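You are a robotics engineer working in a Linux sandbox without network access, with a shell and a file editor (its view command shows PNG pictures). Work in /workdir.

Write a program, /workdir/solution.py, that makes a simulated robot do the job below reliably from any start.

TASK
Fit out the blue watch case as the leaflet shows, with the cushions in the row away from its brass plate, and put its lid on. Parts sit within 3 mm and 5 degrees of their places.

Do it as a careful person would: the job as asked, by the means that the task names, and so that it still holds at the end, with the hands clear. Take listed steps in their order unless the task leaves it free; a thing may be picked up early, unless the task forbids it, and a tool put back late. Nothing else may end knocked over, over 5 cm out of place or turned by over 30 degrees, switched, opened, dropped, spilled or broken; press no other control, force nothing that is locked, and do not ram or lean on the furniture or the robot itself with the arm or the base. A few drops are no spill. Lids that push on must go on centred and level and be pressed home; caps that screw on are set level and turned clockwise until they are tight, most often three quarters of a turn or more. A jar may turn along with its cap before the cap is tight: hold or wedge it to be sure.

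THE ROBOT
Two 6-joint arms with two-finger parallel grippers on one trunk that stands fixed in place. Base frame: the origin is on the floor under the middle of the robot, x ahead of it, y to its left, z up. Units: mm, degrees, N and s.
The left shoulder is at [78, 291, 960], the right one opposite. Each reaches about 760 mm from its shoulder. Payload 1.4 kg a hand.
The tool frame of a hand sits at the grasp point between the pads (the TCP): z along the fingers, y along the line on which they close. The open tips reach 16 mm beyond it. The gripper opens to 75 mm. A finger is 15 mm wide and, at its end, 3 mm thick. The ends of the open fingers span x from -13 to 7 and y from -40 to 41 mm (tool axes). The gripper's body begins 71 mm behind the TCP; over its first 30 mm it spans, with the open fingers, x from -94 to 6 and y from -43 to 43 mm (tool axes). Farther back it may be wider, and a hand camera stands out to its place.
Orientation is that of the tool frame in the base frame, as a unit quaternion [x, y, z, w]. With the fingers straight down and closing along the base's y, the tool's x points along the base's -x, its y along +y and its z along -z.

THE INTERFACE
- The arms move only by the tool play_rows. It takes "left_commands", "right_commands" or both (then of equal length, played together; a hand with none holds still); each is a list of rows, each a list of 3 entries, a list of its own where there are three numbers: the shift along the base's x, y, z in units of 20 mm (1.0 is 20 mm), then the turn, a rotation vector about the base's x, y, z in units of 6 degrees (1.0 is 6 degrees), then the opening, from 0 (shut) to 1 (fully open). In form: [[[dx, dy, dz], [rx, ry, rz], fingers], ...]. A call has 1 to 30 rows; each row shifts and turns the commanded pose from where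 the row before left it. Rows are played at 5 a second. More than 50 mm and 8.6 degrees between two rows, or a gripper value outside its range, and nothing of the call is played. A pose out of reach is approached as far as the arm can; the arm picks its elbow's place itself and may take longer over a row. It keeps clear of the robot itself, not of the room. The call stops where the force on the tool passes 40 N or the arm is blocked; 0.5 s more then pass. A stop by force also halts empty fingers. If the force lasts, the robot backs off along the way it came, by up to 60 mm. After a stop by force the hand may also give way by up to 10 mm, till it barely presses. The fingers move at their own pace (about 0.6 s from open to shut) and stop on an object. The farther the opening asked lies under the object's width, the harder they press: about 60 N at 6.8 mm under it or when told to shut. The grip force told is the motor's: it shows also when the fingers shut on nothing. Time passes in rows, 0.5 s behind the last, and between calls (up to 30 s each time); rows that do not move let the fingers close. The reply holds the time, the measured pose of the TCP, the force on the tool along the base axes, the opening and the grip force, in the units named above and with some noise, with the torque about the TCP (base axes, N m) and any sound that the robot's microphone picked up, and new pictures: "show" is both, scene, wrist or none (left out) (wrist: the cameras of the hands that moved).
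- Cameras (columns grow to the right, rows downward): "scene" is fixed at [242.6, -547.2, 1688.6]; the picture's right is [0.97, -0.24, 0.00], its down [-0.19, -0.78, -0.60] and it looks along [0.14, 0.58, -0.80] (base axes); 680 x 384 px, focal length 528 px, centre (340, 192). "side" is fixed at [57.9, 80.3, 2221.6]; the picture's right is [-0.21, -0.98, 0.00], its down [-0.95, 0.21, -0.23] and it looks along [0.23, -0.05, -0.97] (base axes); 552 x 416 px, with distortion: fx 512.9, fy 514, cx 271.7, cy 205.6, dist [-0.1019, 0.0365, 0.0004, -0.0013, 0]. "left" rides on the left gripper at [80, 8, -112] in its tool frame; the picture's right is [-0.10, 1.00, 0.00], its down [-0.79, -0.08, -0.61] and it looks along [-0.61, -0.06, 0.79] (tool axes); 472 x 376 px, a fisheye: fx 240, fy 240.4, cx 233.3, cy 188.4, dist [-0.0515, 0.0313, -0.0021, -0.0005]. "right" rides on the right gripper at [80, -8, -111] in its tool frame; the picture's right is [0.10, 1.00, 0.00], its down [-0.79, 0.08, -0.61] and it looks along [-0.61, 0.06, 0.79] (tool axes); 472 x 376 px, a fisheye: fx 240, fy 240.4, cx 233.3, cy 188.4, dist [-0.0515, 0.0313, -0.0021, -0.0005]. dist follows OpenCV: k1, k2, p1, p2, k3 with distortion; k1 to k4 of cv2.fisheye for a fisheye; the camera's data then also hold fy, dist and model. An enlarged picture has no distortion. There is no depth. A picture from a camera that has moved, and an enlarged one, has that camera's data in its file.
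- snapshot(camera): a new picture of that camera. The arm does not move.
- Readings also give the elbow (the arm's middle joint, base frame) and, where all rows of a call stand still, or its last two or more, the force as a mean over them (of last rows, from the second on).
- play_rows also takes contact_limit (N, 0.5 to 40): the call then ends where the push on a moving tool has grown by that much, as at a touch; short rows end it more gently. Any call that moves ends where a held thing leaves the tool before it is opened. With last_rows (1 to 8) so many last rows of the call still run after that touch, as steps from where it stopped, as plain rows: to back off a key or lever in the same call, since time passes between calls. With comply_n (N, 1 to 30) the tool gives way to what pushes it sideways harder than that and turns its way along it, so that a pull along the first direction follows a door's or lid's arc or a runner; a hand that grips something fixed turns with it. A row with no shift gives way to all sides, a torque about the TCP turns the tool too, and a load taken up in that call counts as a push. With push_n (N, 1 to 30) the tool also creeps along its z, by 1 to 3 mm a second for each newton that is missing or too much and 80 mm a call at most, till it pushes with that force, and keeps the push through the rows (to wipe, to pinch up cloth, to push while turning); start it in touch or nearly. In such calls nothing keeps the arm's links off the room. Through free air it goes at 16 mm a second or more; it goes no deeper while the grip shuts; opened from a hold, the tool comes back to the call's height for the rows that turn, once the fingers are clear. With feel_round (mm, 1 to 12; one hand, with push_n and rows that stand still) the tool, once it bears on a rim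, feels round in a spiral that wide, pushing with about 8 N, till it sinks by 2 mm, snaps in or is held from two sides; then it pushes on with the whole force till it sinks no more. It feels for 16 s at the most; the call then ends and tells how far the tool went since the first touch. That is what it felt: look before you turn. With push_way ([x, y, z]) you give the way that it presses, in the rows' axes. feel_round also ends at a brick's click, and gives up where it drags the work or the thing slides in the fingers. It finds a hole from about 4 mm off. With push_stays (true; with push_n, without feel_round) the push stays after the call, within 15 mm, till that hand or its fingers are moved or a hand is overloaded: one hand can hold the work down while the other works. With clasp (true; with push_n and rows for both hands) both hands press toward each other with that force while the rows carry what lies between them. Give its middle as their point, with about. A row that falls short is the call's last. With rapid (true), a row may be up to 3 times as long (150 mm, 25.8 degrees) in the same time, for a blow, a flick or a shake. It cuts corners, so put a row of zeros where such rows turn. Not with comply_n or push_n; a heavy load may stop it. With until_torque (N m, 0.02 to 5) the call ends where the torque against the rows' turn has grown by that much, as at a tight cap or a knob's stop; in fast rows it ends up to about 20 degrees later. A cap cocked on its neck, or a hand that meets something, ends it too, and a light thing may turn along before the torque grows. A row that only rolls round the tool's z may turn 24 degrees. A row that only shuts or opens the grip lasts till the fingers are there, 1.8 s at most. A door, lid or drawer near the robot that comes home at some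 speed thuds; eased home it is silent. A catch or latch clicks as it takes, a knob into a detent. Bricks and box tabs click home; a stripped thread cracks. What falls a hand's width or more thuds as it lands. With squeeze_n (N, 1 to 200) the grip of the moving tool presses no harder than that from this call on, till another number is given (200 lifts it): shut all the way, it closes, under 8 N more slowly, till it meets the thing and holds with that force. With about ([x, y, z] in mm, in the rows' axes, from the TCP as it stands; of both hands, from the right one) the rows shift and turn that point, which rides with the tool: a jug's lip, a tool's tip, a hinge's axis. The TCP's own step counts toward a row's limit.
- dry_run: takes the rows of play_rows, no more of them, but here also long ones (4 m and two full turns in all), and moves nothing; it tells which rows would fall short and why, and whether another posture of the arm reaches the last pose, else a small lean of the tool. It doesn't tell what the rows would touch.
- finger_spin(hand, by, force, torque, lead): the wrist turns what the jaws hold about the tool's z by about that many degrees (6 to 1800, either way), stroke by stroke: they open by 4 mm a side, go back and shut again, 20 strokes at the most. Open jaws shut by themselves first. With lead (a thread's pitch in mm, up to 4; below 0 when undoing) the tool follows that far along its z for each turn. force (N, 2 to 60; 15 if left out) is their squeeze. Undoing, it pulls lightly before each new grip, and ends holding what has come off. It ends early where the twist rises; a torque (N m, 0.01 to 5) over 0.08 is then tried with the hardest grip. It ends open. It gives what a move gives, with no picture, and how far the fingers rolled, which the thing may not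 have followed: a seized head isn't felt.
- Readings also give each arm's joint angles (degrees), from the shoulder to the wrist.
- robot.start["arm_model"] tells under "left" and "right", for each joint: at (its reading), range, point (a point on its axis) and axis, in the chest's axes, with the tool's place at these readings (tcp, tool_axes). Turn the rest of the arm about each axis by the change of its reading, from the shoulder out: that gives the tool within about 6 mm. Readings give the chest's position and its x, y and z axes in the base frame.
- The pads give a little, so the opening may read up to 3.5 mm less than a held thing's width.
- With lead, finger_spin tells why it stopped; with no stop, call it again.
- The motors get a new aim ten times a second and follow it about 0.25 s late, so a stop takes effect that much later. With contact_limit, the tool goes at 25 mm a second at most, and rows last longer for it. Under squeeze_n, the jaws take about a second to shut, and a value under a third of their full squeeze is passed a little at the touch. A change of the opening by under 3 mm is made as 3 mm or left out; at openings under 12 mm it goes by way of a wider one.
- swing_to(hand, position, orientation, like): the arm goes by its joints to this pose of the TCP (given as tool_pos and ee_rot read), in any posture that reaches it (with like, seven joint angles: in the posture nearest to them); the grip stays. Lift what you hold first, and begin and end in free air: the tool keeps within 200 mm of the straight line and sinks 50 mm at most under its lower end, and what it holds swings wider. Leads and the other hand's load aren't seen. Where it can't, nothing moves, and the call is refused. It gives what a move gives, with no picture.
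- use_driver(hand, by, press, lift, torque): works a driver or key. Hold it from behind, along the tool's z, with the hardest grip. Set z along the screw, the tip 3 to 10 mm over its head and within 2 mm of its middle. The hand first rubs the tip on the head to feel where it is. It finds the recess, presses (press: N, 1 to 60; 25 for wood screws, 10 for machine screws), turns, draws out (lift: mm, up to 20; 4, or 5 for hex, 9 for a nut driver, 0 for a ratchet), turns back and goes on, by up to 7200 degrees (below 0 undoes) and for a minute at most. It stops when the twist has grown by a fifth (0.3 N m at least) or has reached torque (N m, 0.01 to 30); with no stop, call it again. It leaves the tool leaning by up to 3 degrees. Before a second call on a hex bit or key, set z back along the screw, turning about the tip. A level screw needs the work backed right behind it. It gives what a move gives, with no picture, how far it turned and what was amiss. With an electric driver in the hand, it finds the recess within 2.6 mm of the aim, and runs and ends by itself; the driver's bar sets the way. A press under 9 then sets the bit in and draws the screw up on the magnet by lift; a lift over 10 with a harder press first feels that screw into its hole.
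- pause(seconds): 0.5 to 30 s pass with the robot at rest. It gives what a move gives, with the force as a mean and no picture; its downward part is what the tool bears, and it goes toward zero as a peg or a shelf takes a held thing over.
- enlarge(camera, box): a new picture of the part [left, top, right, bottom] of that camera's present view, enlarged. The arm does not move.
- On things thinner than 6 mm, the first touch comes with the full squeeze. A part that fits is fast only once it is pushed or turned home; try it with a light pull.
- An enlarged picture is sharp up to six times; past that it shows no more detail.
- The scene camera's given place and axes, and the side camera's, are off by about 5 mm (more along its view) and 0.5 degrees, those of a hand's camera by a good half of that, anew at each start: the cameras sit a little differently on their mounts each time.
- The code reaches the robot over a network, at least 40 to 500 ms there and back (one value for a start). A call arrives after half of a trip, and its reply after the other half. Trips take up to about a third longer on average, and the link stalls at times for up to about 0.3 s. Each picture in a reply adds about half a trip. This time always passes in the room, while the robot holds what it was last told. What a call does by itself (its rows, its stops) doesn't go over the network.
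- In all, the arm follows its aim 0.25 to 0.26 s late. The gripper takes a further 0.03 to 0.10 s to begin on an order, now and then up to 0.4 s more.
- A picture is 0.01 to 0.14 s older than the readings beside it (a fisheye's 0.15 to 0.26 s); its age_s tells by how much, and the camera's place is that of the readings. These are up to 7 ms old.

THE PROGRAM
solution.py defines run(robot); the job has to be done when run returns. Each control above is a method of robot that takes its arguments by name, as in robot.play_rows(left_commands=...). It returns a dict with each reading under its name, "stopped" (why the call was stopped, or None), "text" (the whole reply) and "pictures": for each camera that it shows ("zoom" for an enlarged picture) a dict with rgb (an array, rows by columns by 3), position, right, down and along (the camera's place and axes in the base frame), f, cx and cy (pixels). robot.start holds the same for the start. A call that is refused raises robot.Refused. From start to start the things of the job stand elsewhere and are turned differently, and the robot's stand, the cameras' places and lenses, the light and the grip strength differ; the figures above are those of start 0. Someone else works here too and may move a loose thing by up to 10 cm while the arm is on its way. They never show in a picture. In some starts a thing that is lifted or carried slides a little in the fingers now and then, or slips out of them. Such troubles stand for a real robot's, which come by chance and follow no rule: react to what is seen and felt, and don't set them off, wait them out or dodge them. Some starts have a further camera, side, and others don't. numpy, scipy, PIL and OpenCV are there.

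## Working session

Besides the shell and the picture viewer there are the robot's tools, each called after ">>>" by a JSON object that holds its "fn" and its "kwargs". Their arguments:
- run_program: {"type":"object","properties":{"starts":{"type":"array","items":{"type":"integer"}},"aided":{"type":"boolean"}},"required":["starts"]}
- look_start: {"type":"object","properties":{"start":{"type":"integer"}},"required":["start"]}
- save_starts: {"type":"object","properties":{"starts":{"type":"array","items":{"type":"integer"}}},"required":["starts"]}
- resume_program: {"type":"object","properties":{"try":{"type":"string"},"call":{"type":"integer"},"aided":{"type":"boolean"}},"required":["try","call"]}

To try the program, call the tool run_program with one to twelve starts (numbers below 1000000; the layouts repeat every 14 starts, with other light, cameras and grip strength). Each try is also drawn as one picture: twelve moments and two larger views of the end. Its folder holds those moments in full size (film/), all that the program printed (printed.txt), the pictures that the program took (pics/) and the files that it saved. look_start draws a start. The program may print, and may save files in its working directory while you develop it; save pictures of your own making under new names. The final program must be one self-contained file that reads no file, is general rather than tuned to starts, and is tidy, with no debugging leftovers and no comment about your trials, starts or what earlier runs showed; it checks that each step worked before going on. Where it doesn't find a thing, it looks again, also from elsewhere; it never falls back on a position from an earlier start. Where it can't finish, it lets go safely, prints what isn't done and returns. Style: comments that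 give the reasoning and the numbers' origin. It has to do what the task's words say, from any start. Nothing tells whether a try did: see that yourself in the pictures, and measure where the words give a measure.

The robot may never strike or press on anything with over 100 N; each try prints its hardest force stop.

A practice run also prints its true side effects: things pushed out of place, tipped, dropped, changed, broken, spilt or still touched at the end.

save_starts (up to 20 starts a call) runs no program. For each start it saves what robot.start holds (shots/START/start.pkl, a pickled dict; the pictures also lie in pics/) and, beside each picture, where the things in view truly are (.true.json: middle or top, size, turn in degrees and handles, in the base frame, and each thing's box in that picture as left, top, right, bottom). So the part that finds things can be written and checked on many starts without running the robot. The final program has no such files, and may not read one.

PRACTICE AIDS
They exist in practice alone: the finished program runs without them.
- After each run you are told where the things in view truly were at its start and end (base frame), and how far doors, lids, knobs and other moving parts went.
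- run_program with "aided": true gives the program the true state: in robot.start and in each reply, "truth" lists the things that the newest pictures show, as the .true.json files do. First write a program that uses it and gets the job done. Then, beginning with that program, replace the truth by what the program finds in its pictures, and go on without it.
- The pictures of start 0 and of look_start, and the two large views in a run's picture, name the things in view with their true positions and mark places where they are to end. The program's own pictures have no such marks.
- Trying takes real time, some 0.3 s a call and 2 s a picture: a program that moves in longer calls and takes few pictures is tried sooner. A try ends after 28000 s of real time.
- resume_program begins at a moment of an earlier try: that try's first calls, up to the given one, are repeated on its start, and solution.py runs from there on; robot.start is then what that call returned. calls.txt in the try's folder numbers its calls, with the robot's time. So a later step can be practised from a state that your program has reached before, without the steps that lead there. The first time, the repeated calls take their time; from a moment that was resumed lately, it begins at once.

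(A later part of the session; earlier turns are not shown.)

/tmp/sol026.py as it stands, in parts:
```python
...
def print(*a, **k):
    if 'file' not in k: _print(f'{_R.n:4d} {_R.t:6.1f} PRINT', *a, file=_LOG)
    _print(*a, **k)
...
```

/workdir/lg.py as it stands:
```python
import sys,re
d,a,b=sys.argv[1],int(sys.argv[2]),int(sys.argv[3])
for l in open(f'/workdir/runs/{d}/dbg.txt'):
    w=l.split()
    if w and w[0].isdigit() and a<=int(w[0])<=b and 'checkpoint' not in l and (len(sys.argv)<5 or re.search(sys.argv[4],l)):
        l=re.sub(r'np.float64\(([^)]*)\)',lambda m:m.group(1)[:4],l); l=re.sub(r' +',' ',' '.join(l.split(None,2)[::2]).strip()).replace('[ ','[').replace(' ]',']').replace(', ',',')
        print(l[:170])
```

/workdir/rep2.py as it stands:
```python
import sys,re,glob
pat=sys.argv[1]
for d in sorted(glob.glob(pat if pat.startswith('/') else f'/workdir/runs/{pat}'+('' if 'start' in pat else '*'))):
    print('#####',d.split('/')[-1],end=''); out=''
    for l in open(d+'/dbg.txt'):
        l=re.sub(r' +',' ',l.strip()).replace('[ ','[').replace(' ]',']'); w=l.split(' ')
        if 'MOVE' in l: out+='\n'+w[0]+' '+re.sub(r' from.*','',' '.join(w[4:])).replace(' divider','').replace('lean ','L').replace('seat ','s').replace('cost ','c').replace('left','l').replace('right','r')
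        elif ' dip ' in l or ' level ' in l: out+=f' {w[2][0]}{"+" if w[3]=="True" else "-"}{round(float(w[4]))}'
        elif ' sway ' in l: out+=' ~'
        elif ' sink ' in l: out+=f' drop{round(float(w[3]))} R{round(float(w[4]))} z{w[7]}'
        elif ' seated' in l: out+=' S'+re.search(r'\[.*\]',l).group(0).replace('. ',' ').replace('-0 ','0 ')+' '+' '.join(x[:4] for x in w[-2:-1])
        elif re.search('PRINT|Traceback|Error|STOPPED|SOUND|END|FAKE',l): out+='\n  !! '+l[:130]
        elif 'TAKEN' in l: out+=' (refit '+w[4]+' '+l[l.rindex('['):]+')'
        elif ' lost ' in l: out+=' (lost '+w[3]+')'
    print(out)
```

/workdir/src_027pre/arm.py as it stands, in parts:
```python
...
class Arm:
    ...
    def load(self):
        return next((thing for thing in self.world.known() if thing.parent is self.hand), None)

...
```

>>> {"fn": "run_program", "kwargs": {"starts": [300,301,302,303,304,305,306,307,308,309,310,312]}}

```text
start 300: the program ran to its end; ended at 1550 s after 823 calls; force stops 0; side effects: none; picture: runs/028_start300/film.png
truly, at the start (base frame, mm): watch case middle [547.0, 129.0, 758.0], turned -84.0 degrees; long divider middle [436.0, 110.0, 762.0], turned -90.0 degrees; short divider middle [404.0, 110.0, 762.0], turned -90.0 degrees; short divider middle [372.0, 110.0, 762.0], turned -90.0 degrees; short divider middle [340.0, 110.0, 762.0], turned -90.0 degrees; watch cushion middle [610.0, -63.0, 761.0], turned 179.0 degrees; watch cushion middle [519.0, -120.0, 761.0], turned -51.0 degrees; watch cushion middle [629.0, -135.0, 761.0], turned 71.0 degrees; watch cushion middle [607.0, -227.0, 761.0], turned -78.0 degrees; ring roll middle [401.0, -19.0, 760.0], turned -5.0 degrees; ring roll middle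 [454.0, -226.0, 760.0], turned -94.0 degrees; ring roll middle [344.0, -166.0, 760.0], turned -100.0 degrees; cufflink pad middle [338.0, -240.0, 760.0], turned 177.0 degrees; stud coffer middle [428.0, -108.0, 761.0], turned 5.0 degrees; case lid middle [461.0, 379.0, 767.0], turned -13.0 degrees; divider holder middle [388.0, 110.0, 749.0], turned -90.0 degrees
truly, at the end (base frame, mm): watch case middle [548.0, 126.0, 758.0], turned -84.0 degrees; long divider middle [549.0, 126.0, 760.0], turned -84.0 degrees; short divider middle [542.0, 186.0, 760.0], turned 6.0 degrees; short divider middle [548.0, 126.0, 760.0], turned 6.0 degrees; short divider middle [555.0, 67.0, 760.0], turned 6.0 degrees; watch cushion middle [582.0, 99.0, 767.0], turned -82.0 degrees; watch cushion middle [568.0, 219.0, 767.0], turned 96.0 degrees; watch cushion middle [588.0, 40.0, 767.0], turned 96.0 degrees; watch cushion middle [574.0, 160.0, 767.0], turned 97.0 degrees; ring roll middle [507.0, 230.0, 766.0], turned 96.0 degrees; ring roll middle [508.0, 212.0, 766.0], turned -83.0 degrees; ring roll middle [511.0, 194.0, 766.0], turned -84.0 degrees; cufflink pad middle [516.0, 153.0, 766.0], turned 7.0 degrees; stud coffer middle [529.0, 34.0, 767.0], turned 96.0 degrees; case lid middle [549.0, 125.0, 796.0], turned -84.0 degrees; thumb nut middle [400.0, 575.0, 747.0], turned -90.0 degrees
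Setback: the cushion is not where it was.
Setback: dev drop.
The cushion has slipped out of the hand.
Setback: dev drop.
The roll has slipped out of the hand.
The case is fitted out and its lid is on.

start 301: the program ran to its end; ended at 1819 s after 894 calls; force stops 0; side effects: none; picture: runs/028_start301/film.png
truly, at the start (base frame, mm): watch case middle [590.0, 19.0, 758.0], turned -86.0 degrees; long divider middle [444.0, -8.0, 762.0], turned -67.0 degrees; short divider middle [415.0, -20.0, 762.0], turned -67.0 degrees; short divider middle [385.0, -33.0, 762.0], turned -67.0 degrees; short divider middle [356.0, -45.0, 762.0], turned -67.0 degrees; watch cushion middle [729.0, -311.0, 761.0], turned 102.0 degrees; watch cushion middle [650.0, -271.0, 761.0], turned -4.0 degrees; watch cushion middle [653.0, -195.0, 761.0], turned -107.0 degrees; watch cushion middle [489.0, -362.0, 761.0], turned 34.0 degrees; ring roll middle [357.0, -277.0, 760.0], turned -32.0 degrees; ring roll middle [567.0, -252.0, 760.0], turned -101.0 degrees; ring roll middle [367.0, -168.0, 760.0], turned -177.0 degrees; cufflink pad middle [461.0, -180.0, 760.0], turned 69.0 degrees; stud coffer middle [373.0, -360.0, 761.0], turned 157.0 degrees; case lid middle [470.0, 307.0, 767.0], turned -54.0 degrees; divider holder middle [400.0, -26.0, 749.0], turned -67.0 degrees
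truly, at the end (base frame, mm): watch case middle [551.0, 40.0, 758.0], turned -71.0 degrees; long divider middle [551.0, 40.0, 760.0], turned -71.0 degrees; short divider middle [531.0, 97.0, 760.0], turned 19.0 degrees; short divider middle [551.0, 40.0, 760.0], turned 19.0 degrees; short divider middle [571.0, -16.0, 760.0], turned -161.0 degrees; watch cushion middle [609.0, -35.0, 767.0], turned 110.0 degrees; watch cushion middle [588.0, 24.0, 767.0], turned -71.0 degrees; watch cushion middle [570.0, 78.0, 767.0], turned 109.0 degrees; ring roll middle [500.0, 98.0, 766.0], turned -71.0 degrees; ring roll middle [493.0, 116.0, 766.0], turned -71.0 degrees; ring roll middle [488.0, 133.0, 766.0], turned -71.0 degrees; cufflink pad middle [513.0, 58.0, 766.0], turned 109.0 degrees; case lid middle [552.0, 40.0, 796.0], turned -71.0 degrees; thumb nut middle [400.0, 475.0, 747.0], turned -90.0 degrees; thumb nut middle [400.0, 535.0, 747.0], turned -90.0 degrees; bearing cap middle [400.0, 605.0, 746.0], turned -90.0 degrees
Setback: dev drop.
The cushion has slipped out of the hand.
Setback: dev drop.
The roll has slipped out of the hand.
Setback: dev drop.
The pad has slipped out of the hand.
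Setback: dev drop.
The lid has slipped out of the hand.
The case is fitted out and its lid is on.

start 302: the program ran to its end; ended at 2353 s after 1031 calls; force stops 0; side effects: none; picture: runs/028_start302/film.png
truly, at the start (base frame, mm): watch case middle [609.0, 54.0, 758.0], turned -80.0 degrees; long divider middle [457.0, 58.0, 762.0], turned -92.0 degrees; short divider middle [425.0, 59.0, 762.0], turned -92.0 degrees; short divider middle [393.0, 60.0, 762.0], turned -92.0 degrees; short divider middle [361.0, 61.0, 762.0], turned -92.0 degrees; watch cushion middle [473.0, -309.0, 761.0], turned 87.0 degrees; watch cushion middle [550.0, -177.0, 761.0], turned 27.0 degrees; watch cushion middle [556.0, -326.0, 761.0], turned -91.0 degrees; watch cushion middle [711.0, -294.0, 761.0], turned 75.0 degrees; ring roll middle [483.0, -158.0, 760.0], turned -4.0 degrees; ring roll middle [390.0, -89.0, 760.0], turned 46.0 degrees; ring roll middle [720.0, -192.0, 760.0], turned 58.0 degrees; cufflink pad middle [385.0, -288.0, 760.0], turned 64.0 degrees; stud coffer middle [408.0, -202.0, 761.0], turned -92.0 degrees; case lid middle [531.0, 355.0, 767.0], turned 131.0 degrees; thumb nut middle [450.0, 525.0, 747.0], turned -90.0 degrees
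truly, at the end (base frame, mm): watch case middle [548.0, 50.0, 758.0], turned -88.0 degrees; long divider middle [549.0, 50.0, 760.0], turned -88.0 degrees; short divider middle [547.0, 110.0, 760.0], turned 2.0 degrees; short divider middle [549.0, 50.0, 760.0], turned 2.0 degrees; short divider middle [551.0, -10.0, 760.0], turned 2.0 degrees; watch cushion middle [576.0, 141.0, 767.0], turned 91.0 degrees; watch cushion middle [580.0, 21.0, 767.0], turned 92.0 degrees; watch cushion middle [578.0, 80.0, 767.0], turned 92.0 degrees; watch cushion middle [582.0, -36.0, 767.0], turned 91.0 degrees; ring roll middle [518.0, 120.0, 766.0], turned 92.0 degrees; ring roll middle [515.0, 158.0, 766.0], turned 92.0 degrees; ring roll middle [516.0, 139.0, 766.0], turned 92.0 degrees; cufflink pad middle [82.0, -162.0, 66.0], turned 129.0 degrees; stud coffer middle [409.0, -202.0, 761.0], turned -91.0 degrees; case lid middle [531.0, 355.0, 767.0], turned 131.0 degrees; thumb nut middle [450.0, 525.0, 747.0], turned -90.0 degrees
Setback: dev drop.
The cushion has slipped out of the hand.
Setback: the cushion lies on its side.
Setback: dev drop.
The roll has slipped out of the hand.
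Setback: stopped in row 4 (right hand): the held thing left the tool; the commanded pose is now the measured one.
The roll has slipped out of the hand.
Setback: dev drop.
The pad has slipped out of the hand.
Setback: not found: pad.
Setback: not found: pad.
Setback: not found: pad.
Setback: not found: pad.
Setback: not found: pad.
Not in place: pad, coffer, lid.

start 303: the program ran to its end; ended at 1428 s after 816 calls; force stops 0; side effects: none; picture: runs/028_start303/film.png
truly, at the start (base frame, mm): watch case middle [569.0, 21.0, 758.0], turned -94.0 degrees; long divider middle [423.0, 56.0, 762.0], turned -103.0 degrees; short divider middle [392.0, 63.0, 762.0], turned -103.0 degrees; short divider middle [361.0, 71.0, 762.0], turned -103.0 degrees; short divider middle [329.0, 78.0, 762.0], turned -103.0 degrees; watch cushion middle [479.0, -155.0, 761.0], turned -82.0 degrees; watch cushion middle [370.0, -341.0, 761.0], turned 172.0 degrees; watch cushion middle [621.0, -164.0, 761.0], turned 144.0 degrees; watch cushion middle [568.0, -253.0, 761.0], turned -85.0 degrees; ring roll middle [375.0, -182.0, 760.0], turned -78.0 degrees; ring roll middle [564.0, -346.0, 760.0], turned -30.0 degrees; ring roll middle [664.0, -342.0, 760.0], turned 129.0 degrees; cufflink pad middle [336.0, -96.0, 760.0], turned 18.0 degrees; stud coffer middle [370.0, -247.0, 761.0], turned -14.0 degrees; case lid middle [485.0, 311.0, 767.0], turned 21.0 degrees; thumb nut middle [400.0, 475.0, 747.0], turned -90.0 degrees
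truly, at the end (base frame, mm): watch case middle [514.0, 58.0, 758.0], turned -102.0 degrees; long divider middle [515.0, 58.0, 760.0], turned -102.0 degrees; short divider middle [528.0, 117.0, 760.0], turned -12.0 degrees; short divider middle [515.0, 58.0, 760.0], turned -12.0 degrees; short divider middle [502.0, 0.0, 760.0], turned -12.0 degrees; watch cushion middle [563.0, 140.0, 767.0], turned -103.0 degrees; watch cushion middle [550.0, 81.0, 767.0], turned 78.0 degrees; watch cushion middle [538.0, 22.0, 767.0], turned 78.0 degrees; watch cushion middle [525.0, -36.0, 767.0], turned -102.0 degrees; ring roll middle [509.0, 171.0, 766.0], turned -102.0 degrees; ring roll middle [501.0, 134.0, 766.0], turned -102.0 degrees; ring roll middle [504.0, 152.0, 766.0], turned 77.0 degrees; cufflink pad middle [492.0, 93.0, 766.0], turned -102.0 degrees; stud coffer middle [467.0, -23.0, 767.0], turned -102.0 degrees; case lid middle [515.0, 57.0, 796.0], turned -102.0 degrees; thumb nut middle [400.0, 475.0, 747.0], turned -90.0 degrees
Setback: dev drop.
The cushion has slipped out of the hand.
Setback: dev drop.
The roll has slipped out of the hand.
Setback: dev drop.
The pad has slipped out of the hand.
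Setback: dev drop.
The coffer has slipped out of the hand.
The case is fitted out and its lid is on.

start 304: the program ran to its end; ended at 914 s after 570 calls; force stops 0; side effects: case roll1 is still touched; picture: runs/028_start304/film.png
truly, at the start (base frame, mm): watch case middle [569.0, 110.0, 758.0], turned -91.0 degrees; long divider middle [436.0, 110.0, 762.0], turned -90.0 degrees; short divider middle [404.0, 110.0, 762.0], turned -90.0 degrees; short divider middle [372.0, 110.0, 762.0], turned -90.0 degrees; short divider middle [340.0, 110.0, 762.0], turned -90.0 degrees; watch cushion middle [553.0, -68.0, 761.0], turned -75.0 degrees; watch cushion middle [606.0, -261.0, 761.0], turned 54.0 degrees; watch cushion middle [625.0, -147.0, 761.0], turned 129.0 degrees; watch cushion middle [372.0, -252.0, 761.0], turned 74.0 degrees; ring roll middle [420.0, -135.0, 760.0], turned -68.0 degrees; ring roll middle [332.0, -67.0, 760.0], turned 116.0 degrees; ring roll middle [431.0, -60.0, 760.0], turned -144.0 degrees; cufflink pad middle [347.0, 229.0, 760.0], turned 122.0 degrees; stud coffer middle [501.0, -148.0, 761.0], turned -176.0 degrees; case lid middle [434.0, 377.0, 767.0], turned -10.0 degrees; divider holder middle [388.0, 110.0, 749.0], turned -90.0 degrees
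truly, at the end (base frame, mm): watch case middle [527.0, 136.0, 758.0], turned -89.0 degrees; long divider middle [527.0, 136.0, 760.0], turned -89.0 degrees; short divider middle [527.0, 136.0, 760.0], turned 1.0 degrees; short divider middle [527.0, 196.0, 760.0], turned 1.0 degrees; short divider middle [528.0, 76.0, 760.0], turned 1.0 degrees; watch cushion middle [557.0, 164.0, 767.0], turned -91.0 degrees; watch cushion middle [558.0, 106.0, 767.0], turned -90.0 degrees; watch cushion middle [558.0, 47.0, 767.0], turned -89.0 degrees; watch cushion middle [555.0, 226.0, 767.0], turned 91.0 degrees; ring roll middle [420.0, -135.0, 760.0], turned -68.0 degrees; ring roll middle [328.0, -111.0, 847.0], turned 1.0 degrees; ring roll middle [431.0, -60.0, 760.0], turned -144.0 degrees; cufflink pad middle [347.0, 229.0, 760.0], turned 122.0 degrees; stud coffer middle [501.0, -148.0, 761.0], turned -176.0 degrees; case lid middle [434.0, 377.0, 767.0], turned -10.0 degrees; divider holder middle [387.0, 110.0, 749.0], turned -90.0 degrees
Setback: dev drop.
The cushion has slipped out of the hand.
Setback: dev drop.
The roll has slipped out of the hand.
Setback: the right arm fell short of its goal.
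Setback: the right arm fell short of its goal.
Setback: the right arm fell short of its goal.
Setback: the right arm fell short of its goal.
Setback: the right arm fell short of its goal.
Setback: the right arm fell short of its goal.
Setback: the right arm fell short of its goal.
Setback: the right arm fell short of its goal.
Setback: the right arm fell short of its goal.
Setback: the right arm fell short of its goal.
Setback: the right arm fell short of its goal.
Setback: the right arm fell short of its goal.
Setback: the right arm fell short of its goal.
Setback: the right arm fell short of its goal.
Setback: the right arm fell short of its goal.
Not in place: roll, roll, roll, pad, coffer, lid.

start 305: the program ran to its end; ended at 1927 s after 950 calls; force stops 0; side effects: none; picture: runs/028_start305/film.png
truly, at the start (base frame, mm): watch case middle [669.0, -6.0, 758.0], turned -124.0 degrees; long divider middle [591.0, 122.0, 762.0], turned -131.0 degrees; short divider middle [567.0, 143.0, 762.0], turned -131.0 degrees; short divider middle [543.0, 164.0, 762.0], turned -131.0 degrees; short divider middle [518.0, 185.0, 762.0], turned -131.0 degrees; watch cushion middle [582.0, -173.0, 761.0], turned -128.0 degrees; watch cushion middle [675.0, -351.0, 761.0], turned -26.0 degrees; watch cushion middle [482.0, -156.0, 761.0], turned -98.0 degrees; watch cushion middle [476.0, -343.0, 761.0], turned 124.0 degrees; ring roll middle [349.0, 34.0, 760.0], turned -157.0 degrees; ring roll middle [335.0, -161.0, 760.0], turned 156.0 degrees; ring roll middle [407.0, -84.0, 760.0], turned -72.0 degrees; cufflink pad middle [426.0, 65.0, 760.0], turned -96.0 degrees; stud coffer middle [299.0, -95.0, 761.0], turned 135.0 degrees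; case lid middle [792.0, 222.0, 767.0], turned -41.0 degrees
truly, at the end (base frame, mm): watch case middle [530.0, -180.0, 758.0], turned -112.0 degrees; long divider middle [530.0, -180.0, 760.0], turned -112.0 degrees; short divider middle [554.0, -124.0, 760.0], turned 158.0 degrees; short divider middle [508.0, -235.0, 760.0], turned 158.0 degrees; short divider middle [531.0, -180.0, 760.0], turned 158.0 degrees; watch cushion middle [547.0, -218.0, 767.0], turned -112.0 degrees; watch cushion middle [524.0, -275.0, 767.0], turned -112.0 degrees; watch cushion middle [594.0, -107.0, 767.0], turned -112.0 degrees; watch cushion middle [569.0, -165.0, 767.0], turned 68.0 degrees; ring roll middle [538.0, -85.0, 766.0], turned 68.0 degrees; ring roll middle [531.0, -101.0, 766.0], turned 68.0 degrees; ring roll middle [544.0, -68.0, 766.0], turned -112.0 degrees; cufflink pad middle [514.0, -140.0, 766.0], turned 158.0 degrees; stud coffer middle [469.0, -251.0, 767.0], turned -22.0 degrees; case lid middle [532.0, -180.0, 796.0], turned -112.0 degrees
Setback: the case is not where it was.
Setback: dev drop.
The cushion has slipped out of the hand.
Setback: dev drop.
The roll has slipped out of the hand.
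Setback: dev drop.
The pad has slipped out of the hand.
The cushion sits badly, and is taken out again.
The case is fitted out and its lid is on.

start 306: the program ran to its end; ended at 1502 s after 913 calls; force stops 0; side effects: none; picture: runs/028_start306/film.png
truly, at the start (base frame, mm): watch case middle [610.0, 57.0, 758.0], turned -88.0 degrees; long divider middle [460.0, 60.0, 762.0], turned -90.0 degrees; short divider middle [428.0, 61.0, 762.0], turned -90.0 degrees; short divider middle [396.0, 61.0, 762.0], turned -90.0 degrees; short divider middle [364.0, 61.0, 762.0], turned -90.0 degrees; watch cushion middle [522.0, -262.0, 761.0], turned -1.0 degrees; watch cushion middle [582.0, -151.0, 761.0], turned 51.0 degrees; watch cushion middle [682.0, -293.0, 761.0], turned -133.0 degrees; watch cushion middle [686.0, -176.0, 761.0], turned -4.0 degrees; ring roll middle [461.0, -314.0, 760.0], turned -6.0 degrees; ring roll middle [399.0, -71.0, 760.0], turned -109.0 degrees; ring roll middle [496.0, -206.0, 760.0], turned 99.0 degrees; cufflink pad middle [377.0, -149.0, 760.0], turned -16.0 degrees; stud coffer middle [394.0, -274.0, 761.0], turned 129.0 degrees; case lid middle [465.0, 338.0, 767.0], turned -100.0 degrees; thumb nut middle [450.0, 525.0, 747.0], turned -90.0 degrees
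truly, at the end (base frame, mm): watch case middle [552.0, 57.0, 758.0], turned -88.0 degrees; long divider middle [553.0, 57.0, 760.0], turned -88.0 degrees; short divider middle [551.0, 117.0, 760.0], turned 2.0 degrees; short divider middle [553.0, 57.0, 760.0], turned 2.0 degrees; short divider middle [554.0, -3.0, 760.0], turned 2.0 degrees; watch cushion middle [580.0, 148.0, 767.0], turned -88.0 degrees; watch cushion middle [582.0, 88.0, 767.0], turned -90.0 degrees; watch cushion middle [584.0, 28.0, 767.0], turned -89.0 degrees; watch cushion middle [585.0, -32.0, 767.0], turned -89.0 degrees; ring roll middle [521.0, 147.0, 766.0], turned -89.0 degrees; ring roll middle [519.0, 165.0, 766.0], turned -88.0 degrees; ring roll middle [521.0, 128.0, 766.0], turned -88.0 degrees; cufflink pad middle [523.0, 86.0, 766.0], turned 2.0 degrees; case lid middle [554.0, 56.0, 796.0], turned 92.0 degrees; thumb nut middle [450.0, 525.0, 747.0], turned -90.0 degrees; thumb nut middle [450.0, 585.0, 747.0], turned -90.0 degrees
Setback: the cushion has been moved.
Setback: dev drop.
The cushion has slipped out of the hand.
Setback: the cushion has been moved.
The cushion sits badly, and is taken out again.
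Setback: stopped in row 7 (right hand): the held thing left the tool; the commanded pose is now the measured one.
The cushion has slipped out of the hand.
Setback: dev drop.
The roll has slipped out of the hand.
The case is fitted out and its lid is on.

start 307: the program ran to its end; ended at 1404 s after 779 calls; force stops 0; side effects: none; picture: runs/028_start307/film.png
truly, at the start (base frame, mm): watch case middle [586.0, 71.0, 758.0], turned -93.0 degrees; long divider middle [464.0, 74.0, 762.0], turned -80.0 degrees; short divider middle [433.0, 69.0, 762.0], turned -80.0 degrees; short divider middle [401.0, 63.0, 762.0], turned -80.0 degrees; short divider middle [370.0, 57.0, 762.0], turned -80.0 degrees; watch cushion middle [675.0, -142.0, 761.0], turned -83.0 degrees; watch cushion middle [532.0, -318.0, 761.0], turned 71.0 degrees; watch cushion middle [401.0, -289.0, 761.0], turned 8.0 degrees; watch cushion middle [608.0, -218.0, 761.0], turned 80.0 degrees; ring roll middle [345.0, 281.0, 760.0], turned 160.0 degrees; ring roll middle [316.0, -239.0, 760.0], turned 53.0 degrees; ring roll middle [374.0, -50.0, 760.0], turned -62.0 degrees; cufflink pad middle [482.0, -141.0, 760.0], turned 3.0 degrees; stud coffer middle [395.0, -157.0, 761.0], turned -38.0 degrees; case lid middle [518.0, 357.0, 767.0], turned -45.0 degrees; divider holder middle [417.0, 66.0, 749.0], turned -80.0 degrees
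truly, at the end (base frame, mm): watch case middle [563.0, 73.0, 758.0], turned -85.0 degrees; long divider middle [564.0, 73.0, 760.0], turned -86.0 degrees; short divider middle [559.0, 133.0, 760.0], turned 5.0 degrees; short divider middle [563.0, 73.0, 760.0], turned 5.0 degrees; short divider middle [568.0, 13.0, 760.0], turned 4.0 degrees; watch cushion middle [600.0, -14.0, 767.0], turned -86.0 degrees; watch cushion middle [591.0, 105.0, 767.0], turned -86.0 degrees; watch cushion middle [595.0, 45.0, 767.0], turned 94.0 degrees; ring roll middle [527.0, 160.0, 766.0], turned 95.0 degrees; ring roll middle [529.0, 142.0, 766.0], turned 94.0 degrees; ring roll middle [525.0, 179.0, 766.0], turned 95.0 degrees; cufflink pad middle [532.0, 101.0, 766.0], turned 95.0 degrees; stud coffer middle [541.0, -19.0, 767.0], turned 5.0 degrees; case lid middle [564.0, 72.0, 796.0], turned -85.0 degrees; thumb nut middle [400.0, 525.0, 747.0], turned -90.0 degrees; thumb nut middle [400.0, 585.0, 747.0], turned -90.0 degrees
Setback: dev drop.
The cushion has slipped out of the hand.
Setback: dev drop.
The roll has slipped out of the hand.
The case is fitted out and its lid is on.

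start 308: the program ran to its end; ended at 1321 s after 833 calls; force stops 0; side effects: none; picture: runs/028_start308/film.png
truly, at the start (base frame, mm): watch case middle [537.0, 152.0, 758.0], turned -92.0 degrees; long divider middle [389.0, 127.0, 762.0], turned -108.0 degrees; short divider middle [359.0, 137.0, 762.0], turned -108.0 degrees; short divider middle [328.0, 147.0, 762.0], turned -108.0 degrees; short divider middle [298.0, 158.0, 762.0], turned -108.0 degrees; watch cushion middle [699.0, -119.0, 761.0], turned 28.0 degrees; watch cushion middle [298.0, 22.0, 761.0], turned 45.0 degrees; watch cushion middle [530.0, -23.0, 761.0], turned -89.0 degrees; watch cushion middle [568.0, -117.0, 761.0], turned -81.0 degrees; ring roll middle [479.0, -125.0, 760.0], turned -59.0 degrees; ring roll middle [365.0, -213.0, 760.0], turned 131.0 degrees; ring roll middle [532.0, -224.0, 760.0], turned 67.0 degrees; cufflink pad middle [379.0, -123.0, 760.0], turned -129.0 degrees; stud coffer middle [292.0, -139.0, 761.0], turned -87.0 degrees; case lid middle [423.0, 452.0, 767.0], turned -151.0 degrees; divider holder middle [344.0, 142.0, 749.0], turned -108.0 degrees
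truly, at the end (base frame, mm): watch case middle [539.0, 151.0, 758.0], turned -92.0 degrees; long divider middle [539.0, 151.0, 760.0], turned -92.0 degrees; short divider middle [541.0, 212.0, 760.0], turned 178.0 degrees; short divider middle [539.0, 151.0, 760.0], turned 178.0 degrees; short divider middle [537.0, 92.0, 760.0], turned -2.0 degrees; watch cushion middle [567.0, 60.0, 767.0], turned 87.0 degrees; watch cushion middle [571.0, 242.0, 767.0], turned 88.0 degrees; watch cushion middle [570.0, 181.0, 767.0], turned -91.0 degrees; watch cushion middle [568.0, 120.0, 767.0], turned -92.0 degrees; ring roll middle [513.0, 261.0, 766.0], turned 88.0 degrees; ring roll middle [512.0, 224.0, 766.0], turned -91.0 degrees; ring roll middle [513.0, 243.0, 766.0], turned 88.0 degrees; cufflink pad middle [511.0, 183.0, 766.0], turned -92.0 degrees; stud coffer middle [507.0, 63.0, 767.0], turned -2.0 degrees; case lid middle [540.0, 151.0, 796.0], turned 88.0 degrees; thumb nut middle [350.0, 625.0, 747.0], turned -90.0 degrees
The cushion sits badly, and is taken out again.
Setback: dev drop.
The cushion has slipped out of the hand.
Setback: dev drop.
The roll has slipped out of the hand.
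Setback: the grip on the coffer missed.
Setback: dev drop.
The lid has slipped out of the hand.
The case is fitted out and its lid is on.

start 309: the program ran to its end; ended at 1072 s after 661 calls; force stops 0; side effects: case roll2 is still touched; picture: runs/028_start309/film.png
truly, at the start (base frame, mm): watch case middle [555.0, 133.0, 758.0], turned -96.0 degrees; long divider middle [406.0, 95.0, 762.0], turned -91.0 degrees; short divider middle [374.0, 95.0, 762.0], turned -91.0 degrees; short divider middle [343.0, 96.0, 762.0], turned -91.0 degrees; short divider middle [311.0, 96.0, 762.0], turned -91.0 degrees; watch cushion middle [348.0, -244.0, 761.0], turned 7.0 degrees; watch cushion middle [531.0, -88.0, 761.0], turned -9.0 degrees; watch cushion middle [523.0, -169.0, 761.0], turned 166.0 degrees; watch cushion middle [724.0, -149.0, 761.0], turned -91.0 degrees; ring roll middle [665.0, -83.0, 760.0], turned -83.0 degrees; ring roll middle [411.0, -256.0, 760.0], turned 12.0 degrees; ring roll middle [410.0, -141.0, 760.0], turned -6.0 degrees; cufflink pad middle [602.0, -174.0, 760.0], turned 0.0 degrees; stud coffer middle [351.0, -103.0, 761.0], turned -103.0 degrees; case lid middle [535.0, 413.0, 767.0], turned 86.0 degrees; divider holder middle [358.0, 95.0, 749.0], turned -91.0 degrees
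truly, at the end (base frame, mm): watch case middle [521.0, 147.0, 758.0], turned -94.0 degrees; long divider middle [521.0, 147.0, 760.0], turned -94.0 degrees; short divider middle [526.0, 207.0, 760.0], turned -5.0 degrees; short divider middle [521.0, 147.0, 760.0], turned -4.0 degrees; short divider middle [517.0, 87.0, 760.0], turned -4.0 degrees; watch cushion middle [553.0, 175.0, 767.0], turned 86.0 degrees; watch cushion middle [548.0, 114.0, 767.0], turned 86.0 degrees; watch cushion middle [559.0, 235.0, 767.0], turned 86.0 degrees; watch cushion middle [544.0, 55.0, 767.0], turned -94.0 degrees; ring roll middle [665.0, -83.0, 760.0], turned -83.0 degrees; ring roll middle [411.0, -256.0, 760.0], turned 12.0 degrees; ring roll middle [322.0, -29.0, 845.0], turned -13.0 degrees; cufflink pad middle [405.0, -41.0, 760.0], turned 26.0 degrees; stud coffer middle [351.0, -103.0, 761.0], turned -103.0 degrees; case lid middle [535.0, 413.0, 767.0], turned 86.0 degrees; divider holder middle [358.0, 95.0, 749.0], turned -91.0 degrees
The cushion sits badly, and is taken out again.
Setback: dev drop.
The cushion has slipped out of the hand.
Setback: dev drop.
The pad has slipped out of the hand.
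Setback: dev drop.
The roll has slipped out of the hand.
Setback: no hand can take the roll to its place.
Setback: the roll has been moved.
Setback: the right arm fell short of its goal.
Setback: the right arm fell short of its goal.
Setback: the right arm fell short of its goal.
Setback: the right arm fell short of its goal.
Setback: the right arm fell short of its goal.
Setback: the right arm fell short of its goal.
Setback: the right arm fell short of its goal.
Setback: the right arm fell short of its goal.
Setback: the right arm fell short of its goal.
Setback: the right arm fell short of its goal.
Setback: the right arm fell short of its goal.
Not in place: roll, roll, roll, pad, coffer, lid.

start 310: the program ran to its end; ended at 1906 s after 1016 calls; force stops 0; side effects: none; picture: runs/028_start310/film.png
truly, at the start (base frame, mm): watch case middle [545.0, 114.0, 758.0], turned -89.0 degrees; long divider middle [447.0, 154.0, 762.0], turned -91.0 degrees; short divider middle [415.0, 154.0, 762.0], turned -91.0 degrees; short divider middle [383.0, 155.0, 762.0], turned -91.0 degrees; short divider middle [351.0, 155.0, 762.0], turned -91.0 degrees; watch cushion middle [492.0, -57.0, 761.0], turned 99.0 degrees; watch cushion middle [720.0, -190.0, 761.0], turned -82.0 degrees; watch cushion middle [628.0, -76.0, 761.0], turned -93.0 degrees; watch cushion middle [479.0, -243.0, 761.0], turned -119.0 degrees; ring roll middle [640.0, -245.0, 760.0], turned -19.0 degrees; ring roll middle [451.0, -129.0, 760.0], turned 175.0 degrees; ring roll middle [569.0, -198.0, 760.0], turned -94.0 degrees; cufflink pad middle [344.0, -58.0, 760.0], turned -177.0 degrees; stud coffer middle [333.0, -246.0, 761.0], turned 16.0 degrees;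 case lid middle [541.0, 407.0, 767.0], turned -4.0 degrees; divider holder middle [399.0, 154.0, 749.0], turned -91.0 degrees
truly, at the end (base frame, mm): watch case middle [381.0, -174.0, 758.0], turned -89.0 degrees; long divider middle [381.0, -174.0, 760.0], turned -89.0 degrees; short divider middle [381.0, -114.0, 760.0], turned 1.0 degrees; short divider middle [381.0, -174.0, 760.0], turned 1.0 degrees; short divider middle [382.0, -234.0, 760.0], turned 1.0 degrees; watch cushion middle [410.0, -81.0, 767.0], turned 90.0 degrees; watch cushion middle [412.0, -262.0, 767.0], turned -90.0 degrees; watch cushion middle [411.0, -204.0, 767.0], turned -89.0 degrees; watch cushion middle [410.0, -142.0, 767.0], turned 91.0 degrees; ring roll middle [351.0, -84.0, 766.0], turned -89.0 degrees; ring roll middle [350.0, -66.0, 766.0], turned -89.0 degrees; ring roll middle [351.0, -102.0, 766.0], turned -89.0 degrees; cufflink pad middle [351.0, -144.0, 766.0], turned -179.0 degrees; stud coffer middle [529.0, 230.0, 767.0], turned -23.0 degrees; case lid middle [541.0, 407.0, 767.0], turned -4.0 degrees; thumb nut middle [400.0, 575.0, 747.0], turned -90.0 degrees
Setback: the cushion has been moved.
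Setback: dev drop.
The cushion has slipped out of the hand.
Setback: dev drop.
The roll has slipped out of the hand.
Setback: stopped in row 5 (right hand): the held thing left the tool; the commanded pose is now the measured one.
The roll has slipped out of the hand.
Setback: dev drop.
The coffer has slipped out of the hand.
Not in place: roll, coffer, lid.

start 312: the program ran to its end; ended at 1735 s after 997 calls; force stops 0; side effects: none; picture: runs/028_start312/film.png
truly, at the start (base frame, mm): watch case middle [520.0, 208.0, 758.0], turned -101.0 degrees; long divider middle [367.0, 223.0, 762.0], turned -96.0 degrees; short divider middle [335.0, 226.0, 762.0], turned -96.0 degrees; short divider middle [303.0, 230.0, 762.0], turned -96.0 degrees; short divider middle [272.0, 233.0, 762.0], turned -96.0 degrees; watch cushion middle [472.0, -166.0, 761.0], turned 14.0 degrees; watch cushion middle [308.0, -23.0, 761.0], turned 1.0 degrees; watch cushion middle [580.0, -147.0, 761.0], turned -15.0 degrees; watch cushion middle [702.0, -45.0, 761.0], turned 158.0 degrees; ring roll middle [295.0, 68.0, 760.0], turned -151.0 degrees; ring roll middle [565.0, 13.0, 760.0], turned 92.0 degrees; ring roll middle [578.0, -59.0, 760.0], turned -11.0 degrees; cufflink pad middle [431.0, 17.0, 760.0], turned -13.0 degrees; stud coffer middle [432.0, -73.0, 761.0], turned -74.0 degrees; case lid middle [450.0, 498.0, 767.0], turned 151.0 degrees; divider holder middle [319.0, 228.0, 749.0], turned -96.0 degrees
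truly, at the end (base frame, mm): watch case middle [506.0, 210.0, 758.0], turned -99.0 degrees; long divider middle [507.0, 210.0, 760.0], turned -99.0 degrees; short divider middle [517.0, 269.0, 760.0], turned 171.0 degrees; short divider middle [507.0, 210.0, 760.0], turned 171.0 degrees; short divider middle [497.0, 151.0, 760.0], turned -9.0 degrees; watch cushion middle [532.0, 175.0, 767.0], turned -98.0 degrees; watch cushion middle [551.0, 294.0, 767.0], turned 81.0 degrees; watch cushion middle [541.0, 236.0, 767.0], turned -99.0 degrees; watch cushion middle [522.0, 115.0, 767.0], turned -99.0 degrees; ring roll middle [496.0, 322.0, 766.0], turned -99.0 degrees; ring roll middle [489.0, 285.0, 766.0], turned -99.0 degrees; ring roll middle [492.0, 303.0, 766.0], turned 81.0 degrees; cufflink pad middle [483.0, 245.0, 766.0], turned -9.0 degrees; stud coffer middle [464.0, 126.0, 767.0], turned -100.0 degrees; case lid middle [507.0, 209.0, 796.0], turned 81.0 degrees; divider holder middle [322.0, 228.0, 749.0], turned -97.0 degrees
Setback: the cushion is not where it was.
Setback: dev drop.
The cushion has slipped out of the hand.
Setback: dev drop.
The roll has slipped out of the hand.
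Setback: dev drop.
The pad has slipped out of the hand.
Setback: dev drop.
The coffer has slipped out of the hand.
The case is fitted out and its lid is on.
```

```bash
cd /workdir; for s in 304 309; do python3 rep2.py 028_start$s | cut -c1-200 | tail -n +9 | head -32; done
```

```text
275 cushion r L20 sNone c3.12
296 cushion l L20 s5 c0.63 d+26 l+26 drop4 R1 z3.3 S[1.4 -1 0 2 1 -1.3] 0.94
333 cushion r L28 sNone c3.68
  !! 344 564.1 PRINT dev drop cushion 11 [427.5 -232. 823.9]
  !! 348 573.2 PRINT Setback: dev drop.
  !! 351 576.4 PRINT The cushion has slipped out of the hand.
358 cushion r L10 sNone c3.17
379 cushion l L20 s6 c0.87 (refit cushion [0.3 0. 2.4 0.1 0.1 -0.1]) d+27 l+27 drop3 R1 z3.9 S[0.1 -0.8 0.2 2 -0.1 -0.5] 0.93
416 cushion r L28 sNone c4.65
436 cushion l L28 s7 c1.65 d+26 l+26 drop10 R0 z9.6 S[-0.6 -0.9 0 2.3 -0.1 0.3] 0.93
471 roll l L10 s8 c0.76
  !! 482 788.3 PRINT dev drop roll 13 [424.7 130.6 815.1]
  !! 486 795.8 PRINT Setback: dev drop.
  !! 487 796.9 PRINT The roll has slipped out of the hand.
495 roll r L100 sNone c13.24
514 roll r L54 sNone c7.41
  !! 524 864.6 PRINT Setback: the right arm fell short of its goal.
  !! 529 871.4 PRINT Setback: the right arm fell short of its goal.
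  !! 533 877.1 PRINT Setback: the right arm fell short of its goal.
  !! 536 880.0 PRINT Setback: the right arm fell short of its goal.
  !! 539 883.0 PRINT Setback: the right arm fell short of its goal.
  !! 542 885.9 PRINT Setback: the right arm fell short of its goal.
  !! 545 888.9 PRINT Setback: the right arm fell short of its goal.
  !! 548 891.8 PRINT Setback: the right arm fell short of its goal.
  !! 552 895.9 PRINT Setback: the right arm fell short of its goal.
  !! 555 898.8 PRINT Setback: the right arm fell short of its goal.
  !! 558 901.8 PRINT Setback: the right arm fell short of its goal.
  !! 561 904.7 PRINT Setback: the right arm fell short of its goal.
  !! 564 907.7 PRINT Setback: the right arm fell short of its goal.
  !! 567 910.6 PRINT Setback: the right arm fell short of its goal.
  !! 570 913.6 PRINT Setback: the right arm fell short of its goal.
  !! 570 913.6 PRINT Not in place: roll, roll, roll, pad, coffer, lid.
  !! 276 449.2 PRINT The cushion sits badly, and is taken out again.
276 cushion l L10 s4 c3.57 d+30 l+29 drop0 R3 z-0. S[-0.4 -0.2 0.3 1.4 -0.3 0.3] 0.86
315 cushion r L10 sNone c3.26
  !! 326 526.6 PRINT dev drop cushion 3 [370.5 -224.3 813.9]
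  !! 330 535.6 PRINT Setback: dev drop.
  !! 333 538.8 PRINT The cushion has slipped out of the hand.
340 cushion l L35 s5 c3.31 d+27 l+27 drop7 R0 z6.6 S[-0.1 -0.5 -0.6 -0.2 0 0.2] 0.87
376 cushion r L28 sNone c3.16
395 cushion l L20 s6 c0.63 d+26 l+27 drop4 R0 z2.1 S[0.8 -1.1 -0.2 2 0.3 0.2] 0.93
432 pad r L28 sNone c3.31
  !! 443 720.7 PRINT dev drop pad 18 [418.9 -43.3 817.5]
  !! 447 730.0 PRINT Setback: dev drop.
  !! 450 733.1 PRINT The pad has slipped out of the hand.
456 cushion r L54 sNone c7.44
475 cushion l L28 s7 c1.65 d+26 l+27 drop7 R1 z8.4 S[-0.3 -0.7 -0.4 0.8 0 -0.1] 0.86
510 roll l L35 s8 c3.39
  !! 525 848.4 PRINT dev drop roll 8 [448.2 -0.6 816.3]
  !! 529 855.9 PRINT Setback: dev drop.
  !! 530 856.9 PRINT The roll has slipped out of the hand. (refit pad [-4.3 -2.7 0.1 0. -0.1 3.7])
540 case l L10 sNone c-15.31
  !! 554 902.1 PRINT Setback: no hand can take the roll to its place.
566 case l L10 sNone c-8.05
580 roll l L120 sNone c13.54
601 roll r L100 sNone c14.17
  !! 606 1003.2 PRINT Setback: the roll has been moved.
610 roll r L54 sNone c8.13
  !! 626 1035.1 PRINT Setback: the right arm fell short of its goal.
  !! 630 1040.8 PRINT Setback: the right arm fell short of its goal.
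  !! 633 1043.7 PRINT Setback: the right arm fell short of its goal.
  !! 636 1046.6 PRINT Setback: the right arm fell short of its goal.
  !! 639 1049.5 PRINT Setback: the right arm fell short of its goal.
  !! 642 1052.3 PRINT Setback: the right arm fell short of its goal.
```

```bash
cd /workdir; for s in 302 310; do python3 rep2.py 028_start$s | cut -c1-260 | tail -n 34; done
```

```text
398 cushion l L35 s6 c3.86
  !! 407 682.2 PRINT Setback: the cushion lies on its side.
412 cushion l L100 sNone c12.94
432 cushion l L48 sNone c10.06
452 cushion l L35 s6 c3.71 d+27 l+27 drop9 R1 z9.8 S[0.6 -0.9 0.1 0.1 0.1 -0.2] 0.81
485 cushion r L48 sNone c7.43
504 cushion r L35 s7 c3.51 d+27 l+27 drop10 R1 z9.8 S[-2.2 -0.9 0.2 1.4 -0.7 -1.1] 0.77 S[-2.5 -0.6 0.1 1.3 -0.3 -1.3] 0.98 S[-2.5 -0.6 0.1 1.3 -0.3 -1.3] 0.98
542 roll l L20 s8 c1.01
  !! 554 916.9 PRINT dev drop roll 14 [482.4 84.2 820.6]
  !! 558 924.5 PRINT Setback: dev drop.
  !! 559 925.6 PRINT The roll has slipped out of the hand.
573 roll l L54 sNone c6.53
591 roll l L20 s8 c1.01 d+26 l+25 drop7 R0 z9.6 S[-0.3 -0.6 0.3 0.3 -0.2 -0.2] 0.98
633 roll r L10 sNone c3.2
  !! 648 1078.1 STOPPED stopped in row 4 (right hand): the held thing left the tool; the commanded pose is now the measured one
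  !! 648 1078.1 PRINT Setback: stopped in row 4 (right hand): the held thing left the tool; the commanded pose is now the measured one.
  !! 652 1082.3 PRINT The roll has slipped out of the hand.
660 roll r L90 sNone c15.15
678 roll r L54 sNone c12.23
697 roll l L20 s9 c1.01 d+28 l+21 drop8 R1 z12.5 S[0.1 -0.8 1.3 0.2 0.1 -0.1] 0.92
738 roll r L54 sNone c11.36
757 roll l L20 s10 c2.56 d+27 l+22 drop19 R0 z16.6 S[-0.2 0 0 0.1 -0.1 0.] 0.89
793 pad r L10 sNone c4.42
  !! 805 1339.1 PRINT dev drop pad 8 [390.7 -210.4 814.1]
  !! 806 1340.3 SOUND heard: thud
  !! 809 1348.5 PRINT Setback: dev drop.
  !! 812 1351.7 PRINT The pad has slipped out of the hand.
  !! 851 1538.2 PRINT Setback: not found: pad.
  !! 894 1731.3 PRINT Setback: not found: pad.
  !! 939 1930.7 PRINT Setback: not found: pad.
  !! 982 2124.9 PRINT Setback: not found: pad.
  !! 1026 2334.2 PRINT Setback: not found: pad.
  !! 1031 2353.4 PRINT Not in place: pad, coffer, lid.
  !! 1031 2353.4 END wall 3654
  !! 444 783.1 PRINT dev drop roll 6 [456.2 -114.5 814.5]
  !! 448 790.8 PRINT Setback: dev drop.
  !! 450 793.3 PRINT The roll has slipped out of the hand.
456 roll l L28 s8 c3.26 d+28 l+25 drop5 R2 z7. (refit roll [9. 1. -0.1 4.6 0.5 0.5]) S[8.9 0.8 -0.3 4.7 0.3 0.5] 0.36 S[8.8 -0.3 0.5 3.9 -0.2 -0.8] 0.88 S[8.8 -0.3 0.5 3.9 -0.2 -0.8] 0.88
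506 roll r L20 sNone c3.31
526 roll l L20 s9 c0.76 (refit roll [0.4 -0. 2.2 -0.1 1.1 -0.]) d+27 l+25 drop2 R1 z3.5 S[0.4 0.4 -0.1 0.1 0.2 -0.5] 0.89
570 roll r L35 sNone c5.92
  !! 581 1021.5 STOPPED stopped in row 5 (right hand): the held thing left the tool; the commanded pose is now the measured one
  !! 581 1021.5 PRINT Setback: stopped in row 5 (right hand): the held thing left the tool; the commanded pose is now the measured one.
  !! 585 1026.3 PRINT The roll has slipped out of the hand.
592 roll r L40 sNone c12.43
612 roll l L20 s10 c2.38 d-50 d-50 d-50 d-48 (refit roll [1.1 0. 5.4 0. -0.2 -0.]) d+27 l+24 drop13 R0 z14.7 S[-0.9 0.4 0.2 -0.3 -0.5 -0.] 1.0
672 pad l L20 s11 c1.88 d-26 l+28 drop13 R2 z17.9 S[-0.4 0.5 1.4 0.5 -0.4 -0.] 0.87
714 coffer l L35 s12 c5.21
  !! 724 1266.8 PRINT dev drop coffer 19 [505.3 9.7 818.9]
  !! 728 1275.8 PRINT Setback: dev drop.
  !! 729 1277.1 PRINT The coffer has slipped out of the hand.
740 case l L28 sNone c-36.57 (lost coffer)
763 case l L20 sNone c-44.53 (lost coffer)
784 case l L20 sNone c-44.44 (lost coffer)
805 case r L10 sNone c-40.35 (lost coffer)
825 case l L28 sNone c-48.44 (lost coffer)
847 case r L10 sNone c-42.32 (lost coffer)
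867 case r L10 sNone c-22.85 (lost coffer)
889 case r L10 sNone c-10.96 (lost coffer)
908 case l L28 sNone c-3.16 (refit coffer [-0.7 0.2 3.8 -0.8 -0.5 -0.6]) (refit coffer [6.6 -6.2 -1.9 -1.7 -1.8 4.8])
922 case r L10 sNone c-13.3 (lost coffer)
942 case l L28 sNone c-6.75 (refit coffer [-0.2 -1.6 1.4 1.7 1.6 2.1])
956 case l L28 sNone c-4.61
969 case l L28 sNone c-4.73
983 case l L28 sNone c-6.58 (refit coffer [-0.7 5.3 2.8 8.5 1.5 7.7])
996 coffer l L90 sNone c13.51 (refit coffer [2.1 -10. -2.3 -8.7 -0.7 -4.3]) (refit case [0.1 -13.6 -0. 0. 0.1 -0.])
  !! 1016 1905.9 PRINT Not in place: roll, coffer, lid.
  !! 1016 1905.9 END wall 2730
```

```bash
cd /workdir; python3 lg.py 028_start304 510 536; python3 - <<'E'
import pickle,numpy as np
np.set_printoptions(precision=1,suppress=True,linewidth=200)
for run,a,b in(('028_start304',518,534),('028_start309',620,632)):
    C=pickle.load(open(f'/workdir/runs/{run}/calls.pkl','rb')); print(run)
    for n,name,kw,r in C:
        if a<=n<=b and name=='play_rows':
            k=[x for x in kw if 'commands' in x][0]; rows=kw[k]
            print(n,k[:1],len(rows),np.sum([x[0] for x in rows],0)*20,np.sum([x[1] for x in rows],0)*6,r['right_tool_pos'],r['right_joint angles'],'L',r['left_tool_pos'],[l for l in r['text'].split('\n') if 'short' in l or 'reach' in l or 'limit' in l][:2])
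E
```

```text
510 put down at [4.1 3.3 0.4 0.2 -0.8 0.5]
514 overturn roll 0.1 0.92
514 === MOVE roll right lean 54 seat None cost 7.41 from [350.5 -184.8 749.] to [321.3 -102.8 740.] wall 1146
517 overturn roll 0.92 1.51
519 grip error [-1.6 -0.3 1. -0.1 -0.1 -0.] [0.5 -0. 0.]
522 gap 54.5 55 in hand [1. 0.3 -1.9 -0.2 -0.1 0.2]
524 PRINT Setback: the right arm fell short of its goal.
529 PRINT Setback: the right arm fell short of its goal.
533 PRINT Setback: the right arm fell short of its goal.
536 PRINT Setback: the right arm fell short of its goal.
028_start304
518 r 5 [  4.4  -7.8 -29. ] [-0.  -0.3 -0.3] [382.4, -210.1, 773.4] [-2.8, 52.8, 0.0, 91.8, 56.8, 62.4, 47.1] L [274.2, 456.3, 979.9] []
519 r 5 [ -4.6   3.2 -15.8] [-0.2  0.7 -0. ] [379.3, -208.8, 757.8] [-2.6, 54.5, 0.0, 92.9, 53.9, 62.4, 47.5] L [274.2, 456.3, 979.9] []
520 r 2 [0. 0. 0.] [0. 0. 0.] [378.6, -208.5, 755.4] [-2.6, 54.9, 0.0, 92.9, 53.8, 62.4, 47.7] L [274.2, 456.3, 979.9] []
523 r 6 [ 0.9 -0.  25.3] [-0.  -0.3 -0. ] [377.3, -208.4, 776.5] [-2.6, 51.7, 0.0, 93.4, 56.6, 62.4, 47.7] L [274.2, 456.3, 979.9] []
524 r 21 [-63.  120.5  27. ] [-36.1 -77.8  52.9] [320.8, -111.2, 858.5] [48.5, -2.1, 0.0, 146.7, -2.3, 124.5, 40.8] L [274.2, 456.3, 979.9] ["right hand out of reach, approached as far as the arm can: row 17 (row 17: the arm would meet the robot's body; short by 9.0 mm and 3.0 degrees)"]
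528 r 9 [ 0.7  0.7 50.7] [ 0.5 -0.5 -0. ] [319.8, -111.6, 906.1] [48.7, -10.0, 0.0, 140.8, 11.0, 124.4, 40.1] L [274.2, 456.4, 979.9] []
529 r 7 [  -6.8   21.  -105.2] [ 0.3 -5.5  2.7] [316.5, -102.1, 867.4] [51.4, -3.4, 0.0, 147.3, -3.6, 127.0, 40.4] L [274.2, 456.4, 979.9] ["right hand out of reach, approached as far as the arm can: row 3 (row 3: the arm would meet the robot's body; short by 13.0 mm and 2.0 degrees)"]
532 r 9 [ 0.5  0.7 50.7] [ 0.6 -0.5 -0. ] [316.4, -103.2, 913.8] [51.4, -11.0, 0.0, 141.3, 9.5, 127.1, 40.2] L [274.2, 456.4, 979.9] []
533 r 7 [  -3.4   12.6 -112.9] [ 0.1 -2.7  1.7] [314.6, -99.0, 871.0] [52.5, -4.1, 0.0, 147.7, -4.2, 127.8, 40.0] L [274.2, 456.5, 979.9] ["right hand out of reach, approached as far as the arm can: row 3 (row 3: the arm would meet the robot's body; short by 15.0 mm and 1.0 degrees)"]
028_start309
625 r 6 [-0.4 -0.1 25.8] [ 0.  -0.1 -0. ] [526.7, -37.4, 782.2] [14.8, 65.8, 0.0, 63.3, 45.5, 52.3, 106.3] L [264.8, 448.0, 984.5] []
626 r 23 [-213.4    8.4    5. ] [-70.8 -60.6  65.5] [322.0, -35.4, 847.7] [58.4, 18.6, 0.0, 120.3, 23.6, 133.4, 69.0] L [264.8, 448.0, 984.5] ["right hand out of reach, approached as far as the arm can: row 19 (row 19: the arm would meet the robot's body; short by 5.0 mm and 3.0 degrees)"]
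629 r 9 [ 0.7  1.2 51.4] [ 0.6 -0.4 -0. ] [321.4, -36.7, 893.3] [58.5, 13.2, 0.0, 115.5, 33.7, 133.7, 69.0] L [264.8, 448.0, 984.5] []
630 r 7 [  -9.     6.  -107.3] [-4.3 -3.9  4. ] [318.2, -35.6, 855.9] [59.9, 17.3, 0.0, 120.8, 23.9, 135.7, 67.6] L [264.7, 448.1, 984.5] ["right hand out of reach, approached as far as the arm can: row 3 (row 3: the arm would meet the robot's body; short by 15.0 mm and 2.0 degrees)"]
```

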